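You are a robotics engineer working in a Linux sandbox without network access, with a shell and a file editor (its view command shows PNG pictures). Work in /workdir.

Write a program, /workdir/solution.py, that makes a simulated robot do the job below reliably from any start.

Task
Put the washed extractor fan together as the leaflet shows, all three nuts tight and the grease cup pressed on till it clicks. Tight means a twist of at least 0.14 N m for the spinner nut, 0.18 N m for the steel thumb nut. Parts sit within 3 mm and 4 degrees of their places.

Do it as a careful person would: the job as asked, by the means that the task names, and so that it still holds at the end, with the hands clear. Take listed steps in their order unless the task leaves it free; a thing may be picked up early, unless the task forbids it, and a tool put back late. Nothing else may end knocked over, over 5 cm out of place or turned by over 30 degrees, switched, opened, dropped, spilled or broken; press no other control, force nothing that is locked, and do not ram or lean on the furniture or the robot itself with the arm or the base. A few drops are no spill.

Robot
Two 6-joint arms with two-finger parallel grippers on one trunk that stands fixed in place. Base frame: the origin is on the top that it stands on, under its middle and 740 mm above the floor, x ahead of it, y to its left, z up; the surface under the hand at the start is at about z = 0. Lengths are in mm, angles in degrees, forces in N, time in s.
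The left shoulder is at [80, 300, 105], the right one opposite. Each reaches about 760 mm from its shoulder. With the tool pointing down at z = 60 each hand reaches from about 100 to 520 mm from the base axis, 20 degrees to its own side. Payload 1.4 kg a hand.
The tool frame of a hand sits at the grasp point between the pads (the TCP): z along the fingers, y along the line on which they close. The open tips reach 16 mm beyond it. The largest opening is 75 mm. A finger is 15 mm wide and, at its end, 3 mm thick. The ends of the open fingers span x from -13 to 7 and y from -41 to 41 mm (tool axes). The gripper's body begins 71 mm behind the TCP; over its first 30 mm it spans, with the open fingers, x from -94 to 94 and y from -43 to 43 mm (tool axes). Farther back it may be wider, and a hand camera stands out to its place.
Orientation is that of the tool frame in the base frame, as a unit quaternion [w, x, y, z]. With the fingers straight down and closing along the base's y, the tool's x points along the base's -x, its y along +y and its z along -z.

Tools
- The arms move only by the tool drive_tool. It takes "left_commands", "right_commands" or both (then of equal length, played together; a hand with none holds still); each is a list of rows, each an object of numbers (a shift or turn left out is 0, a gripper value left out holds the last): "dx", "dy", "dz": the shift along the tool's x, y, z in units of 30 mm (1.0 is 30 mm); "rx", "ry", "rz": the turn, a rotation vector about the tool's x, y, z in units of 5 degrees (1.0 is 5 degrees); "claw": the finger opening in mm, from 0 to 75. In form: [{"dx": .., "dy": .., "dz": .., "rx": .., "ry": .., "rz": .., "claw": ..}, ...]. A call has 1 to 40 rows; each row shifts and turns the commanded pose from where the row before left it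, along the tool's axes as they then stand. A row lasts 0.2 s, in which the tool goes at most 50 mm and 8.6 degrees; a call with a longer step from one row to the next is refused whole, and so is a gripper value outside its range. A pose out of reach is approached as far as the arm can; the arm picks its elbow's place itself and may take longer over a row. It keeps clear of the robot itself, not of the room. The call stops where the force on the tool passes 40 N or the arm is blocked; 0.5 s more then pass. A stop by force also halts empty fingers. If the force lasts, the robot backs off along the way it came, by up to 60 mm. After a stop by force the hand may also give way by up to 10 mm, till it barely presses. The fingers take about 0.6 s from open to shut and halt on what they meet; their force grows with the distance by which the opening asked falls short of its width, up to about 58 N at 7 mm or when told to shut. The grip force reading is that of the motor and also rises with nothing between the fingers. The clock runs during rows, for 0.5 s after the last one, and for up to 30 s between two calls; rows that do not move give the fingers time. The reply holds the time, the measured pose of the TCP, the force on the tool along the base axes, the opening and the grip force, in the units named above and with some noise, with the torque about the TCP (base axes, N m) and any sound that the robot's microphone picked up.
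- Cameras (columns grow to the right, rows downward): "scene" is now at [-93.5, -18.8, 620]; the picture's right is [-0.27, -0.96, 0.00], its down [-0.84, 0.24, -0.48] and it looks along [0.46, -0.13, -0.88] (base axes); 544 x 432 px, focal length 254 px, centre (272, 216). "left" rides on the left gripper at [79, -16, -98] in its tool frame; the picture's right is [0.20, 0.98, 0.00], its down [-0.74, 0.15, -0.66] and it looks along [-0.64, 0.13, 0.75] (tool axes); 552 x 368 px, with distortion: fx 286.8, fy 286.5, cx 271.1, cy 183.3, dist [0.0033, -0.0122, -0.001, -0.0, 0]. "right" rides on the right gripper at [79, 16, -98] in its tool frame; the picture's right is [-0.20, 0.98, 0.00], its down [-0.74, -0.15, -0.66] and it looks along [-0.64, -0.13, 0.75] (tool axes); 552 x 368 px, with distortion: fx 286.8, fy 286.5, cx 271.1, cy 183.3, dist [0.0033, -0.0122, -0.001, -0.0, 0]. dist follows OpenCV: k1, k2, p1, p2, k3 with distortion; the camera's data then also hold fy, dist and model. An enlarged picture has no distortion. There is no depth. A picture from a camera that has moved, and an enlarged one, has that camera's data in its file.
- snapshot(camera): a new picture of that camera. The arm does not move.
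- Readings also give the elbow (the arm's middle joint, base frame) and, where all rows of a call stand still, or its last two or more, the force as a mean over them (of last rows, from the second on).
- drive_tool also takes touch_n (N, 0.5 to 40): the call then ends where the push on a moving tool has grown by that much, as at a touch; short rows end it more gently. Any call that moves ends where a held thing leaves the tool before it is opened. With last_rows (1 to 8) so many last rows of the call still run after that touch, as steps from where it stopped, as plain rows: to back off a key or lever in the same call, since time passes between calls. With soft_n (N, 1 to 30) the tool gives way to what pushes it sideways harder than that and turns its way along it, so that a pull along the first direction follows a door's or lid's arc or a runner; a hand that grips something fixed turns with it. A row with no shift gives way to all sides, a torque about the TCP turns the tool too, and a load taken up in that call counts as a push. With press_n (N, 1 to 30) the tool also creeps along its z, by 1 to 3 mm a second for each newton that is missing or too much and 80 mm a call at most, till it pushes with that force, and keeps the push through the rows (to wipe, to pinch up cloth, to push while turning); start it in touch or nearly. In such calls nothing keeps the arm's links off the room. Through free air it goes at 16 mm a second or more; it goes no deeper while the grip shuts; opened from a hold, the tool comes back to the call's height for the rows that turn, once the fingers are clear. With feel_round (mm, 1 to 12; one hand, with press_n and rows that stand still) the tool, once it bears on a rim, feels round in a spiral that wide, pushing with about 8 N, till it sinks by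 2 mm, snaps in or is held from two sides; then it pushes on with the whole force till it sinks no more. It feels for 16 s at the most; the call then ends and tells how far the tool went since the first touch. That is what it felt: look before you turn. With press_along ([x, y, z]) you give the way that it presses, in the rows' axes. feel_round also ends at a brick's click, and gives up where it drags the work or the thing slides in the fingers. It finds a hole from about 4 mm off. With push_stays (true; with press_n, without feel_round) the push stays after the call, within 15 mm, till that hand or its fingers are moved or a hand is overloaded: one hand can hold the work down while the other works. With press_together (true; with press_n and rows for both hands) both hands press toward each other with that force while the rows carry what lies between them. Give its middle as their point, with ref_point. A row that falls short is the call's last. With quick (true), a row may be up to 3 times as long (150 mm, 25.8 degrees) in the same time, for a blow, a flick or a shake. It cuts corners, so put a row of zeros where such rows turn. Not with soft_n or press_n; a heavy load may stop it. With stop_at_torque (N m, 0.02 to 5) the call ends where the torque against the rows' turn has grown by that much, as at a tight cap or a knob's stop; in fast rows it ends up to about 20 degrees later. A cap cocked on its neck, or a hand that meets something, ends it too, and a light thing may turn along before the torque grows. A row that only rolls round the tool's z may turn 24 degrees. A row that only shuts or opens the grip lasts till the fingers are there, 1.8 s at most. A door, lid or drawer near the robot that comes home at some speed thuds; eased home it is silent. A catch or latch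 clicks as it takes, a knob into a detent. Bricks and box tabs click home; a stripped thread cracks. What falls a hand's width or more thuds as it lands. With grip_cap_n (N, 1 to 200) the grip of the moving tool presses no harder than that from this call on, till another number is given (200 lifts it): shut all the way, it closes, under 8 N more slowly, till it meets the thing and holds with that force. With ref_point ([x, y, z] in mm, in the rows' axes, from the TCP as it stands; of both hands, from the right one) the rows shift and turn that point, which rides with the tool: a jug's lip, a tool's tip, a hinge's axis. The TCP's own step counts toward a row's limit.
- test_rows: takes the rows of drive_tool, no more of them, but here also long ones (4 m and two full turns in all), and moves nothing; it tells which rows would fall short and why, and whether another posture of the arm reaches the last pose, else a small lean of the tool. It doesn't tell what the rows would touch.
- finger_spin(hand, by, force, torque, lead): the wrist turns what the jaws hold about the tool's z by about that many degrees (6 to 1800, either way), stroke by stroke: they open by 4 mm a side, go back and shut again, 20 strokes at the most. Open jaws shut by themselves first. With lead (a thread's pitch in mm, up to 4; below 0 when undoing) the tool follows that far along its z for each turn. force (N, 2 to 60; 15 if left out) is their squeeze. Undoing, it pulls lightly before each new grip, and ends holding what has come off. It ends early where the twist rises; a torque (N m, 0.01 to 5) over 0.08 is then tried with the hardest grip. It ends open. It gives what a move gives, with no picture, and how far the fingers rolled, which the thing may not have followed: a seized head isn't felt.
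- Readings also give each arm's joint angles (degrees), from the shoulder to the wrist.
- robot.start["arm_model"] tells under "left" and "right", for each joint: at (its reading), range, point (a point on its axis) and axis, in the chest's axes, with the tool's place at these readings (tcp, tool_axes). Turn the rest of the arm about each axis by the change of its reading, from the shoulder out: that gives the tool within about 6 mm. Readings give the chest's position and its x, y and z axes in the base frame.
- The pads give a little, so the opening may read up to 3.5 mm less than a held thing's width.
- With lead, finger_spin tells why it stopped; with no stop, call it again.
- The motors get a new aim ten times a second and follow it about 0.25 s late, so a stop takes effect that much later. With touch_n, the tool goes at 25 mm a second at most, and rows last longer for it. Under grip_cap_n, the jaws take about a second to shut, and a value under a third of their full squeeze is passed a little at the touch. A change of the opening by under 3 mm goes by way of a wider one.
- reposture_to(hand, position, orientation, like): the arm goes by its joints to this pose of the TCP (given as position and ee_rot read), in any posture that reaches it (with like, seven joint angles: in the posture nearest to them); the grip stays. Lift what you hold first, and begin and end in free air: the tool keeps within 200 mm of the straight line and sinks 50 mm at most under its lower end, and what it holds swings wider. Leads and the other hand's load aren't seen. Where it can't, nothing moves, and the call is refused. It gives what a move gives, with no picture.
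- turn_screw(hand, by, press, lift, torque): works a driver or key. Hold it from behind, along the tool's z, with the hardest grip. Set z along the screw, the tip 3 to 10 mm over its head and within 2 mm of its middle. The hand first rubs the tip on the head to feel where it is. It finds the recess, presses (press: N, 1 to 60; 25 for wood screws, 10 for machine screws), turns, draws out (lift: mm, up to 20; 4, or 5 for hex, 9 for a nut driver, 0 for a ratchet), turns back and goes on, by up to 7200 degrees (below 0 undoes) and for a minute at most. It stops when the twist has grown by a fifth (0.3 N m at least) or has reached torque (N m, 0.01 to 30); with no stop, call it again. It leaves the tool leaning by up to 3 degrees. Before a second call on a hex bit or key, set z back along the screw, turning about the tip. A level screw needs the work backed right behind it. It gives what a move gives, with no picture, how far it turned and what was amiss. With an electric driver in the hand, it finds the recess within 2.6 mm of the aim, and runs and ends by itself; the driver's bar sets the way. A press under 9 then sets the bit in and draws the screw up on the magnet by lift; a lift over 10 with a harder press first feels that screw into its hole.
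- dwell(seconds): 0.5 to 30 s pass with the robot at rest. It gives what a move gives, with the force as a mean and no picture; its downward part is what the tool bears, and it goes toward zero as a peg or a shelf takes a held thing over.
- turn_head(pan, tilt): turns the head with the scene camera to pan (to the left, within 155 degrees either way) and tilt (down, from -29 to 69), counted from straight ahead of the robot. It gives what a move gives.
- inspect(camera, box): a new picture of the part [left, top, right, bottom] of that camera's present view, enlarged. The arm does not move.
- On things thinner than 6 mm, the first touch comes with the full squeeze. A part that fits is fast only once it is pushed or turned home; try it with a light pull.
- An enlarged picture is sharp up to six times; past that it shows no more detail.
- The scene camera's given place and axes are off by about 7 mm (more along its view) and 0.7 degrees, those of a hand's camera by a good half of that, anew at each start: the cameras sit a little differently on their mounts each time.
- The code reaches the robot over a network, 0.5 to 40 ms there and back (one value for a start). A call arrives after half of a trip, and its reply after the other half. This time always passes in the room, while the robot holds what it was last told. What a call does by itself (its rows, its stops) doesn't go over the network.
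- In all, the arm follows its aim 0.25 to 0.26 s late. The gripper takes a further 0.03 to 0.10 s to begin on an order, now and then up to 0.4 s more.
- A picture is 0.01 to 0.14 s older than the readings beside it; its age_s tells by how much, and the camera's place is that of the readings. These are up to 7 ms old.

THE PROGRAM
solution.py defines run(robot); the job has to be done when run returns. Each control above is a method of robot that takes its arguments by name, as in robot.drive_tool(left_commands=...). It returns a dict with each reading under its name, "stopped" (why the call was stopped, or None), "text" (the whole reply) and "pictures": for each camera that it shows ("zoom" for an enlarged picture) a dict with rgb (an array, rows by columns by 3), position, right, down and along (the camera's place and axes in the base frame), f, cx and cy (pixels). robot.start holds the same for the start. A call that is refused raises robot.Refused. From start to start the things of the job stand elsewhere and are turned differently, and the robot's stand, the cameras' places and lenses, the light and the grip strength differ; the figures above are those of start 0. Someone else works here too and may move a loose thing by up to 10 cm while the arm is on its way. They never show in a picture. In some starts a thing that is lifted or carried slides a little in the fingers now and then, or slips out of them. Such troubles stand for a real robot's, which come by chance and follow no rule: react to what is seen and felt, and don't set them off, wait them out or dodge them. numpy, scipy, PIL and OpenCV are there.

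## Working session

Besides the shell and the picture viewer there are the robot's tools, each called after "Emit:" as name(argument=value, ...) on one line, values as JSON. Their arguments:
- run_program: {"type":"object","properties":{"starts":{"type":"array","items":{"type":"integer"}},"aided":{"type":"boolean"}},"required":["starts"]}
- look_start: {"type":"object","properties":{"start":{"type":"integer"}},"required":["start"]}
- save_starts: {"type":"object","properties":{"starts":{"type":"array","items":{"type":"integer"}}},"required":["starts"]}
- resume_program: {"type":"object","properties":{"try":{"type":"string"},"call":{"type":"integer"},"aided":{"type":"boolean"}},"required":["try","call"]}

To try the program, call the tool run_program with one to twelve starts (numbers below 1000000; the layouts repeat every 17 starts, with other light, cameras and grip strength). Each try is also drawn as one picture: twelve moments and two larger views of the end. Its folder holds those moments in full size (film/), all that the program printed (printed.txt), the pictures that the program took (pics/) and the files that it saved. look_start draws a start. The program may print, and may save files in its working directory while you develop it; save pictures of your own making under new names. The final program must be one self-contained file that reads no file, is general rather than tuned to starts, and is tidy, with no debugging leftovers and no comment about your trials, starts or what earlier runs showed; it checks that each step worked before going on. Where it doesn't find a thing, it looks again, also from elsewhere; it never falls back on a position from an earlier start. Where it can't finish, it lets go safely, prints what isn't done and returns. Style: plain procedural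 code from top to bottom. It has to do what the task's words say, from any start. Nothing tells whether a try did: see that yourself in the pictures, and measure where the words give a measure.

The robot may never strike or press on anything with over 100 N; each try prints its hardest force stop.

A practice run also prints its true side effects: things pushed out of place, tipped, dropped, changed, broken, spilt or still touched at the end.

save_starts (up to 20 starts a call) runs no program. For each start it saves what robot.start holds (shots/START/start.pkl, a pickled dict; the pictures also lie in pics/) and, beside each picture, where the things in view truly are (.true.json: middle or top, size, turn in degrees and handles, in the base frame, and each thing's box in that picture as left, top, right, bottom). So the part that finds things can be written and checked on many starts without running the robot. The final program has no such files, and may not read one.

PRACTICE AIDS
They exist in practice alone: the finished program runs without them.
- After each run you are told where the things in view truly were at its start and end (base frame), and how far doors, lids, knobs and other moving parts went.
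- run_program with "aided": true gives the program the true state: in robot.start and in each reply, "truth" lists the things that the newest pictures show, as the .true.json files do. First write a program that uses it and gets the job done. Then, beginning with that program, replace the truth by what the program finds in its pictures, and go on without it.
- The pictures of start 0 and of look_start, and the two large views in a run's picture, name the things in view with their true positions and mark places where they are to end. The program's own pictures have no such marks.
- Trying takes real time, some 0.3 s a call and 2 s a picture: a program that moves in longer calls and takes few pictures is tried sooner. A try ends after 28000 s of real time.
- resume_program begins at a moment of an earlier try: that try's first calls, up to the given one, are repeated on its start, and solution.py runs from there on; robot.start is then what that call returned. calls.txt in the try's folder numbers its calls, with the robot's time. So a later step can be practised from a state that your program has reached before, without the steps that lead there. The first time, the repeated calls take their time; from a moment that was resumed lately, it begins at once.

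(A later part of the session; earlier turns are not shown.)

View /tmp/m.jpg

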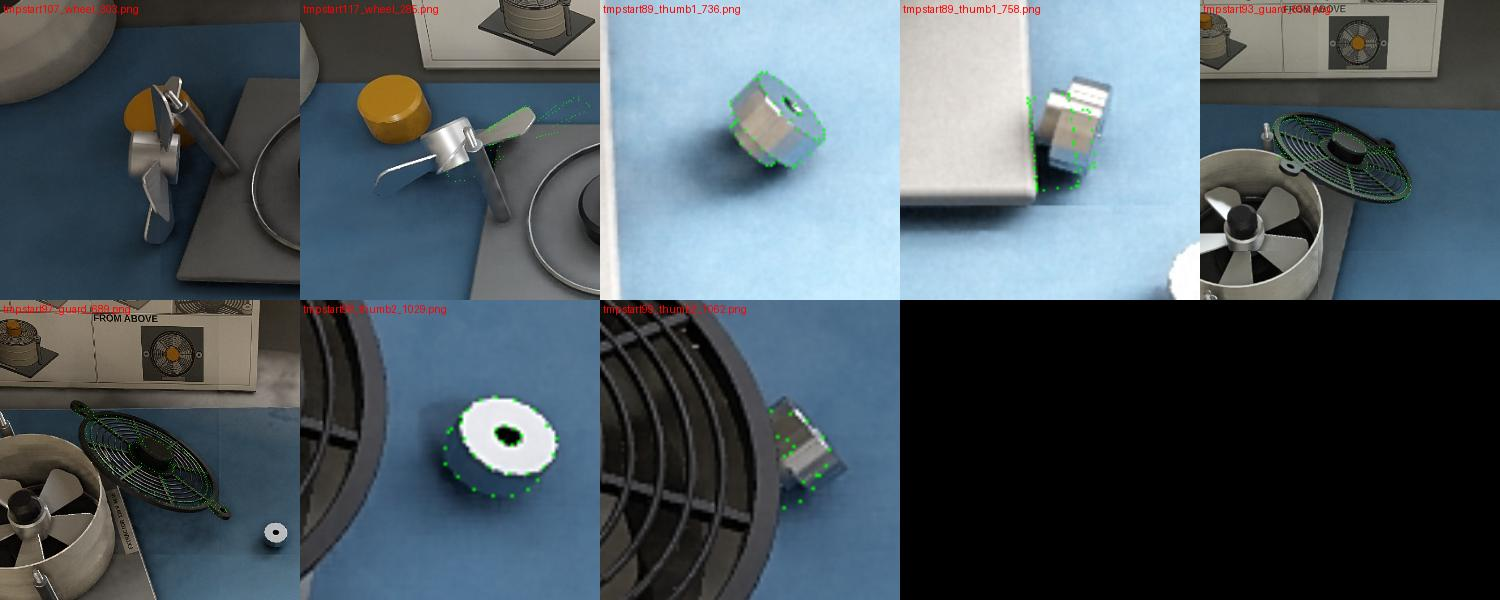

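```bash
cd /workdir; ls; ls src dev; wc -l src/*.py dev/final_033.py; diff -r src dev/src_bak6 | head -60
```

```text
__pycache__
dev
pics
runs
shots
solution.py
src
start0
tools
dev:
ba.py
cal2.pkl
d1.py
d2.py
d3.py
d4.py
d5.py
d6.py
d7.py
devtools.py
devutil.py
drops.py
e.py
e1.py
e2.py
final_033.py
hp.py
kin.py
lib.py
m1.py
m2.py
m3.py
m4.py
m5.py
m6.py
meas.pkl
models0.py
old
p1.py
p2.py
p3.py
plan_all.py
poses1.pkl
poses2.pkl
s1.py
s2.py
s3.py
s4.py
s5.py
s6.py
s7.py
src_bak1
src_bak2
src_bak3
src_bak4
src_bak5
src_bak6
t.py
t1.py
t10.py
t11.py
t12.py
t13.py
t14.py
t15.py
t16.py
t17.py
t2.py
t3.py
t4.py
t5.py
t6.py
t7.py
t8.py
t9.py
vis0.py

src:
10_geom.py
20_models.py
30_vision.py
40_motion.py
50_calib.py
55_rest.py
60_survey.py
70_handle.py
80_fit.py
90_run.py
build.sh
dbg.py
x_drop.py
x_full.py
x_nut.py
x_res.py
x_short.py
x_t6.py
   182 src/10_geom.py
   124 src/20_models.py
   251 src/30_vision.py
   335 src/40_motion.py
    93 src/50_calib.py
   163 src/55_rest.py
   260 src/60_survey.py
   247 src/70_handle.py
   258 src/80_fit.py
    91 src/90_run.py
    90 src/dbg.py
    21 src/x_drop.py
     6 src/x_full.py
    12 src/x_nut.py
    10 src/x_res.py
     6 src/x_short.py
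    23 src/x_t6.py
  1963 dev/final_033.py
  4135 total
diff -r src/20_models.py dev/src_bak6/20_models.py
63,65c63,65
<         circles=[(0, 0, 12.72, 5), (0, 0, 12.72, 16), (0, 0, 3.35, 16), (0, 0, 3.35, 0), (0, 0, 7.9, 0), (0, 0, 7.9, 5)],
<         walls=[(0, 0, 12.72, 5, 16), (0, 0, 7.9, 0, 5)],
<         solids=[(0, 0, -9, 12.72, 5, 16), (0, 0, -9, 7.9, 0, 16)]),
---
>         circles=[(0, 0, 12.72, 5), (0, 0, 12.72, 16), (0, 0, 3.35, 16), (0, 0, 3.35, 0), (0, 0, 7, 0), (0, 0, 7, 5)],
>         walls=[(0, 0, 12.72, 5, 16), (0, 0, 7, 0, 5)],
>         solids=[(0, 0, -9, 12.72, 5, 16), (0, 0, -9, 7, 0, 16)]),
diff -r src/55_rest.py dev/src_bak6/55_rest.py
3c3
< FOOT = {'spacer': 12, 'wheel': 62, 'spinner': 15, 'cowl': 80, 'guard': 85, 'thumb': 8, 'cup': 27}  # radius it stands on
---
> FOOT = {'spacer': 12, 'wheel': 62, 'spinner': 15, 'cowl': 80, 'guard': 85, 'thumb': 7, 'cup': 27}  # radius it stands on
7c7
<           'thumb': [(46, 11.2), (90, 13), (180, 8)], 'cup': [(90, 27), (180, 16)]}
---
>           'thumb': [(46, 10.6), (90, 13), (180, 8)], 'cup': [(90, 27), (180, 16)]}
```

```bash
cd /workdir; cp dev/final_033.py solution.py; cat src/build.sh; cat src/90_run.py src/80_fit.py
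```

```text
#!/bin/bash
# build.sh [final | extra files...]
cd /workdir/src
if [ "$1" = final ]; then cat [0-9]*.py | grep -v '#DBG' > ../solution.py
else cat [0-9]*.py dbg.py > ../dev/lib.py; cat [0-9]*.py dbg.py "$@" > ../solution.py; fi
python3 ../tools/lint.py && wc -l ../solution.py; date
# ---------------------------------------------------------------- the whole job

def begin(robot):
    S.clear()
    S.update({'robot': robot, 'start': robot.start, 'chance': np.random.default_rng(0), 'calibration': {},
              'q': {}, 'play': {}, 'aim': dict.fromkeys(SIDE), 'parked': dict.fromkeys(SIDE, False),
              'errors': {hand: np.zeros(18) for hand in SIDE}, 'mount': dict(CAMERA_MOUNT),
              'at': {}, 'held': dict.fromkeys(SIDE), 'grip': {}, 'fitted': [], 'clicked': False,
              'scene view': {}, 'hand view': {}, 'earlier': (None, None), 'not there': [], 'failed grasps': []})
    take_readings(robot.start)


def look_round():
    """Takes the arms out of the way and finds the board, the plate, the leaflet and the parts."""
    for hand in SIDE:
        if not S['parked'][hand]:
            lift(hand, 130, 25)
            follow(hand, [READY, PARKED[hand]], 40)
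            S['parked'][hand] = True
    if 'plate' not in S['at']:
        act('turn_head', pan=float(S['chance'].uniform(-15, 15)) if 'scene' in S else 0.0, tilt=60)
        S.pop('scene', None)
    survey(*ORDER)


def back_off(hand, keep):
    """Gets a hand clear after a mishap. A part that is still well held is kept, or else put down."""
    name = S['held'][hand]
    if name and (not grips(hand, name) or S['clicked']):
        place = seat_of(name) @ on_seat(hand, name)
        if norm(on_seat(hand, name)[:2, 3]) < 8:
            S['at'][name] = seat_of(name) @ pose(rz(heading((inv(seat_of(name)) @ place)[:3, 0])), (0, 0, STOP.get(kind(name), 0)))
        S['fitted'] += [name] * S['clicked']
        name = S['held'][hand] = None
    lean_on(hand, 0, pace=8)
    if not name:
        set_claw(hand, max(opening(hand), 4) + 10)
        return lift(hand, 35)
    lift(hand, way_out(name, tool_now(hand) @ S['grip'][hand]))
    if not keep:
        put_down(hand, free_spots(name, hand, tool_now(hand)[:3, 3]))


def set_down_here(hand):
    """Lowers the held part straight down till something bears it, and lets go."""
    T, grip = tool_now(hand), S['grip'][hand]
    points = apply(T @ grip, hull(S['held'][hand]))
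    drop = next(drop for drop in itertools.count() if gap(points - drop * UP) < 1)
    lower_till_it_rests(hand, shift(z=-drop) @ T, 9)
    let_go(hand, tool_now(hand) @ grip)


def recover(keep):
    for hand in SIDE:
        for attempt in range(0 if S['parked'][hand] or 'plate' not in S['at'] else 4):
            try:
                if attempt == 3 and S['held'][hand] and not keep:
                    set_down_here(hand)
                else:
                    back_off(hand, keep)
                break
            except Exception as trouble:
                print('While backing off: %s.' % trouble)
                dbg('TROUBLE backing off', trouble)  #DBG


def persist(tries, action, *arguments):
    """Does a step, and again after each mishap; tells whether it came off."""
    for attempt in range(tries):
        try:
            action(*arguments)
            return True
        except Exception as trouble:
            print('Mishap: %s.' % trouble)
            dbg_trouble(trouble)  #DBG
            recover(keep=attempt % 2 == 0 and attempt < tries - 1)
    return False


def run(robot):
    begin(robot)
    to_do = list(ORDER)
    if persist(4, look_round):
        for hand in SIDE:
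            persist(3, calibrate, hand)
        dbg_save('calibrated')  #DBG
        while to_do and S['calibration'] and persist(10, install, to_do[0]):
            print('Fitted: %s.' % to_do.pop(0))
        for hand in SIDE:
            persist(3, park, hand)
    print('Not done: %s.' % ', '.join(to_do) if to_do else 'The fan is put together.')
# ---------------------------------------------------------------- fitting the parts

ORDER = ('spacer', 'wheel', 'spinner', 'cowl', 'guard', 'thumb 1', 'thumb 2', 'cup')
NUTS = ('spinner', 'thumb')
PITCH = 1.0
LIGHT_GRIP = 28  # N
TIGHT = 0.42  # N m, well over what the nuts must have, since the joints' friction shows in the reading


def on_seat(hand, name):
    """The pose of a part, held or not, in the frame of its seat."""
    return inv(seat_of(name)) @ (tool_now(hand) @ S['grip'][hand] if S['held'][hand] == name else S['at'][name])


def measure(hand, name, reach=3.0):
    """Fits the tool, and a part that is held over the plate or sits on it, to the views of two cameras.

    The plate and the uppermost part on its middle serve as landmarks. Tells whether the part was seen."""
    demand(follow_plate() < 5, 'the plate has moved')
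    held, plate, tool, pad = S['held'][hand] == name, S['at']['plate'], tool_now(hand), shift(z=10)
    part, so_far = seat_of(name) @ on_seat(hand, name), (S['errors'][hand] - S['calibration'][hand])[6:9]
    near = np.vstack([apply(part, hull(name)), apply(seat_of(name) @ shift(z=max(0, ENTRY[kind(name)] - 20)), hull(name))])
    pictures = [photo(hand, near, 12), photo(hand, apply(plate, hull('plate')), 10), photo('scene', near, 30)]
    tool_at = lambda x: shift(*x[:3] - so_far) @ tool @ pose(rot(x[3:6]))
    part_at = lambda x: tool_at(x) @ pad @ step(x[6:12]) @ inv(tool @ pad) @ part if held else part @ step(x[6:12])
    landmark = [other for other in ('guard', 'spinner') if other in S['fitted'] and other != name][:1]
    layers, others = [], []
    for p in pictures:
        eye = (lambda x: inv(S['scene'])) if p['camera'] == 'scene' else (lambda x: inv(tool_at(x) @ S['mount'][hand]))
        layers += [(p, shape_of(name), lambda x, eye=eye: eye(x) @ part_at(x)),
                   (p, SHAPES['plate'], lambda x, eye=eye: eye(x) @ plate)]
        others += [(p, SHAPES[other], lambda x, eye=eye, T=seat_of(other): eye(x) @ T @ step(x[12:])) for other in landmark]
        others += scenery(p, ['plate', name] + landmark)
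    spread = [1.5, 0.5, 1.5, 2, 3, 2] if held else [1.5, 1.5, 3, 2, 2, 2]
    play = 0.8 if 'guard' in landmark else 0.4
    sigma = [1.2, 1.2, 1.2, 0.25, 0.25, 0.25, *spread, play, play, 0.3, 0.15, 0.15, 0.5]
    x, marks = align(layers + others, sigma, reach, np.r_[so_far, np.zeros(15)], rounds=9)
    dbg('measure', name, x, [m[:2] for m in marks[:7]]); dbg_draw('measure' + name, layers + others, x)  #DBG
    if sum(found * share for found, share, _ in marks[0:6:2]) <= 0.5 * sum(share for _, share, _ in marks[0:6:2]):
        return False
    S['errors'][hand][6:9] += apply(tool_at(x), FINGER_TIP) - apply(tool, FINGER_TIP)
    if held:
        S['grip'][hand] = inv(tool_now(hand)) @ part_at(x)
    else:
        S['at'][name] = part_at(x)
    dbg_state(hand, name)  #DBG
    return True


def offer(hand, name):
    """Brings the held part over its seat; gives the pose, in the plate's frame, in which it is to go on."""
    for _ in range(2):
        easy, tool = best_offer(hand, name, S['grip'][hand])
        demand(easy > 0, 'the %s cannot be fitted as it is held' % name)
        before = S['grip'][hand]
        hover(hand, tool, ENTRY[kind(name)] + 24)
        check_hold(hand)
        if norm(turn_of(inv(before) @ S['grip'][hand])) < 3:
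            break
    return inv(S['at']['plate']) @ tool @ before


def put_on(hand, name):
    """Lines the held part up over its seat and lowers it as far as it goes by itself."""
    entry, stop, seat = ENTRY[kind(name)], STOP.get(kind(name), 0.0), offer(hand, name)
    over = lambda rise, x=0, y=0: S['at']['plate'] @ shift(x, y, rise) @ seat @ inv(S['grip'][hand])
    holes = lambda: apply(S['grip'][hand], [(x, 0, 0) for x in POSTS] if name == 'guard' else [(0, 0, 0)])
    height = lambda: on_seat(hand, name)[2, 3]
    glide(hand, over(entry + 10), 6)
    demand(measure(hand, name, 5), 'the %s is not seen over its seat' % name)
    if name == 'cowl':
        settle(hand, over(entry + 8), holes(), 2)
        glide(hand, over(16), 5)
        entry = 5
    for x, y, _ in [(0, 0, 0), (0, 0, 0), *ring(1.3, 0, 5)]:
        glide(hand, over(entry + 5), 4)
        settle(hand, over(entry + 4), holes(), 1.2)
        demand(measure(hand, name), 'the %s is not seen over its seat' % name)
        settle(hand, over(entry + 2.2, x, y), holes(), 0.45)
        dbg_state(hand, name)  #DBG
        dip(hand, height() - max(entry - 5, stop))
        dbg_state(hand, name)  #DBG
        glide(hand, over(max(entry - 8, stop - 1)), 2)
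        dbg_state(hand, name)  #DBG
        if height() < max(entry - 8, stop) + 3.5:
            lower_till_it_rests(hand, over(stop), 4)
            dbg_state(hand, name)  #DBG
            if height() < stop + min(0.45 * (entry - stop), 3):
                return
    raise RuntimeError('the %s does not go on' % name)


def nut_hold(name, grip, turn, rise):
    return seat_of(name) @ pose(rz(turn), (0, 0, rise)) @ inv(grip)


def widest_stroke(name, rise):
    """The hand and hold that can turn a nut farthest, and the turns at which that stroke begins and ends."""
    best = (0,)
    for rank, hand in enumerate(nearest_hands(seat_of(name)[:3, 3])):
        for lean in range(0, 36, 5):
            grip = shift(z=1) @ grasp_of(name, lean)
            good = [ease(hand, nut_hold(name, grip, turn, 0), name, 6, rise) > 0 for turn in range(0, 360, 5)]
            for first in range(72):
                count = next((k for k in range(41) if not good[(first + k) % 72]), 41)
                if count > 6 and count * (1 - lean / 120) * 0.8 ** rank > best[0]:
                    best = (count * (1 - lean / 120) * 0.8 ** rank, hand, grip, 5 * (first + count - 1), 5 * first)
    demand(best[0], 'there is no room to turn the %s' % name)
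    return best[1:]


def twist_of(hand):
    return S['read'][hand + '_wrist_torque'][2]


def round_nut(hand, name, T, turn, rise=0.0):
    """The joints for the tool pose T carried round a nut's axis."""
    return joints_for(hand, seat_of(name) @ pose(rz(turn), (0, 0, rise)) @ inv(seat_of(name)) @ T)


def tighten(hand, name, room):
    """Turns the gripped nut on by small steps; True once it bears the full twist, or nearly that while the fingers slip round it."""
    first, turn, twists = tool_now(hand), 0.0, [0.15] * 12
    while turn < room and max(twists[-5:]) > 0.1:
        turn += float(np.clip((TIGHT + 0.15 - twists[-1]) / 0.16, 0.7, 3.5))
        if not follow(hand, [round_nut(hand, name, first, -turn)], rest=3, stop_at_torque=1.0):
            break
        twists.append(twist_of(hand))
        dbg('   tighten', turn, 0, twist_of(hand), S['read'][hand + '_wrist_force'], opening(hand), S['read'][hand + '_grasp_force'], dbg_nut(hand, name))  #DBG
        if min(twists[-2:]) > TIGHT or np.mean(twists[-12:]) > 0.75 * TIGHT:
            return True
    return False


def screw_down(name):
    """Turns a nut that sits on its thread down, stroke by stroke with a light grip, and tightens it."""
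    hand, grip, start, end = widest_stroke(name, STOP[kind(name)] + 1)
    dbg('strokes', hand, start, end, tilt_of(grip, -UP))  #DBG
    half_way = (start + end) / 2
    turn_now = lambda: half_way + wrap(heading((inv(seat_of(name)) @ tool_now(hand) @ grip)[:3, 0]) - half_way)
    hover(hand, nut_hold(name, grip, half_way, 0), 34, wide_for(name, 8))
    if not sits(hand, name, STOP[kind(name)]):
        S['fitted'].remove(name)
        raise RuntimeError('the %s has come off its thread' % name)
    rise = float(np.clip(on_seat(hand, name)[2, 3], 0, STOP[kind(name)] + 1))
    glide(hand, nut_hold(name, grip, half_way, rise), 5)
    stiff, drift = False, np.zeros(3)
    for stroke in range(int((rise / PITCH + 2) * 360 / (start - end)) + 3):
        goal = nut_hold(name, grip, start, rise)
        back = [shift(*-drift * t) @ nut_hold(name, grip, turn_now() * (1 - t) + start * t, rise + 8 * t * (1 - t))
                for t in np.linspace(0, 1, 30)[1:]]
        follow(hand, [joints_for(hand, T) for T in back], spin=16)
        drift = np.clip(drift + 0.6 * (apply(tool_now(hand), FINGER_TIP) - apply(goal, FINGER_TIP)), -4, 4)
        settle(hand, goal, within=1.2, tries=3)
        set_claw(hand, 0, 200 if stiff else LIGHT_GRIP)
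        demand(grips(hand, name), 'the fingers missed the %s' % name)
        tight = stiff and tighten(hand, name, start - end)
        if not tight:
            if stiff:
                set_claw(hand, 0, LIGHT_GRIP)
            before = turn_now()
            sink = min(PITCH * (before - end) / 360, rise)
            way = [round_nut(hand, name, tool_now(hand), t * (end - before), -t * sink)
                   for t in np.linspace(0, 1, int(abs(end - before) / 5) + 2)[1:]]
            ran = follow(hand, way, spin=10, push=1.5 if stroke < 3 else 0.5, stop_at_torque=0.12)
            stiff, rise = not ran or twist_of(hand) > 0.17, max(rise - PITCH * (before - turn_now()) / 360, 0)
        dbg('stroke', stroke, rise, turn_now(), stiff, apply(inv(nut_hold(name, grip, turn_now(), rise) @ grip) @ tool_now(hand) @ grip, [0, 0, 0]), S['read'][hand + '_wrist_force'], twist_of(hand), opening(hand), drift, dbg_nut(hand, name))  #DBG
        lean_on(hand, 0, stop_at_torque=5)
        set_claw(hand, wide_for(name, 7))
        if tight:
            S['at'][name] = seat_of(name)
            lift(hand, 28)
            return hand
    raise RuntimeError('the %s does not get tight' % name)


def press_home(hand):
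    """Presses the held cup down, harder and harder, till it clicks."""
    for force in range(6, 37, 3):
        if S['clicked']:
            return
        lean_on(hand, strain(hand, S['q'][hand], middle('cup', S['grip'][hand]), -force), pace=4, rest=2)
        dbg('press', force); dbg_state(hand, 'cup')  #DBG
    demand(S['clicked'], 'the cup does not click')


def sits(hand, name, rise=0.0):
    """Whether a part is seen on its seat, or at most so far over it."""
    seen, T = measure(hand, name, 5), on_seat(hand, name)
    return seen and norm(T[:2, 3]) < 2.6 and T[2, 3] < rise + 3.3 and tilt_of(T) < 3.5 + rise / 2


def clear_way(name):
    """Moves the nearest thing that may keep the hands from a part; if that was fitted, it goes back on once the part is out."""
    centre = middle(name, S['at'][name])[None]
    distance = lambda other: gap(centre, skip=[rest for rest in S['at'] if rest != other], ground=False)
    fast = [other for other in S['fitted'] if other != S['fitted'][-1] or kind(other) in NUTS]
    for other in sorted((other for other in BY_SIZE if other in S['at'] and other not in (name, *fast)), key=distance):
        if other in S['fitted'] and distance(other) < 40:
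            S['fitted'].remove(other)
            demand(move_nearer(other, 0), 'the %s cannot be taken off' % other)
            locate(name)
            moved = move_nearer(name, 0)
            install(other)
            return moved
        if other not in S['fitted'] and distance(other) < 60 and move_nearer(other, 0):
            return True
    return False


def fetch(name):
    """Gets a part into a hand that can fit it and gives that hand, or None if the part has slid into its place already."""
    for hand, other in S['held'].items():
        if other:
            put_down(hand, free_spots(other, hand, tool_now(hand)[:3, 3]))
    for count in range(6):
        place, plans = locate(name), [(0, None, None)]
        for rank, hand in enumerate(nearest_hands(seat_of(name)[:3, 3])):
            if tilt_of(place) < 15 and plans[-1][0] < 2.4:
                easy, tool = plan_grasp(hand, name, place)
                plans.append((easy * 0.85 ** (rank + failures(hand, place)), hand, tool))
        easy, hand, tool = max(plans, key=lambda plan: plan[0])
        dbg('plan', name, hand, easy, tool)  #DBG
        if hand and name != 'cup' and norm(on_seat(hand, name)[:3, 3]) < 15:
            hover(hand, tool, 45, wide_for(name, 9))
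            if sits(hand, name, STOP.get(kind(name), 0.0)):
                return None
        elif easy < (1.9 if count < 2 else 0.01) and move_nearer(name, 1.3 * easy):
            continue
        if hand:
            pick(hand, name, tool)
            return hand
        if not clear_way(name):
            break
    raise RuntimeError('no hand can take the %s' % name)


def install(name):
    """Puts a part in its place and makes it fast."""
    if name not in S['fitted']:
        for earlier in ORDER[len(S['fitted']):ORDER.index(name)]:
            install(earlier)
        hand = next((hand for hand in SIDE if S['held'][hand] == name), None) or fetch(name)
        dbg_save('fetched ' + name)  #DBG
        if hand:
            put_on(hand, name)
            dbg_save('on ' + name)  #DBG
            if name == 'cup':
                press_home(hand)
            let_go(hand, tool_now(hand) @ S['grip'][hand])
            demand(S['clicked'] if name == 'cup' else sits(hand, name, STOP.get(kind(name), 0.0)), 'the %s does not sit right' % name)
        S['fitted'].append(name)
        dbg_save('placed ' + name)  #DBG
    if kind(name) in NUTS:
        demand(sits(screw_down(name), name), 'the %s is tight but not down' % name)
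    dbg_save('done ' + name)  #DBG
```

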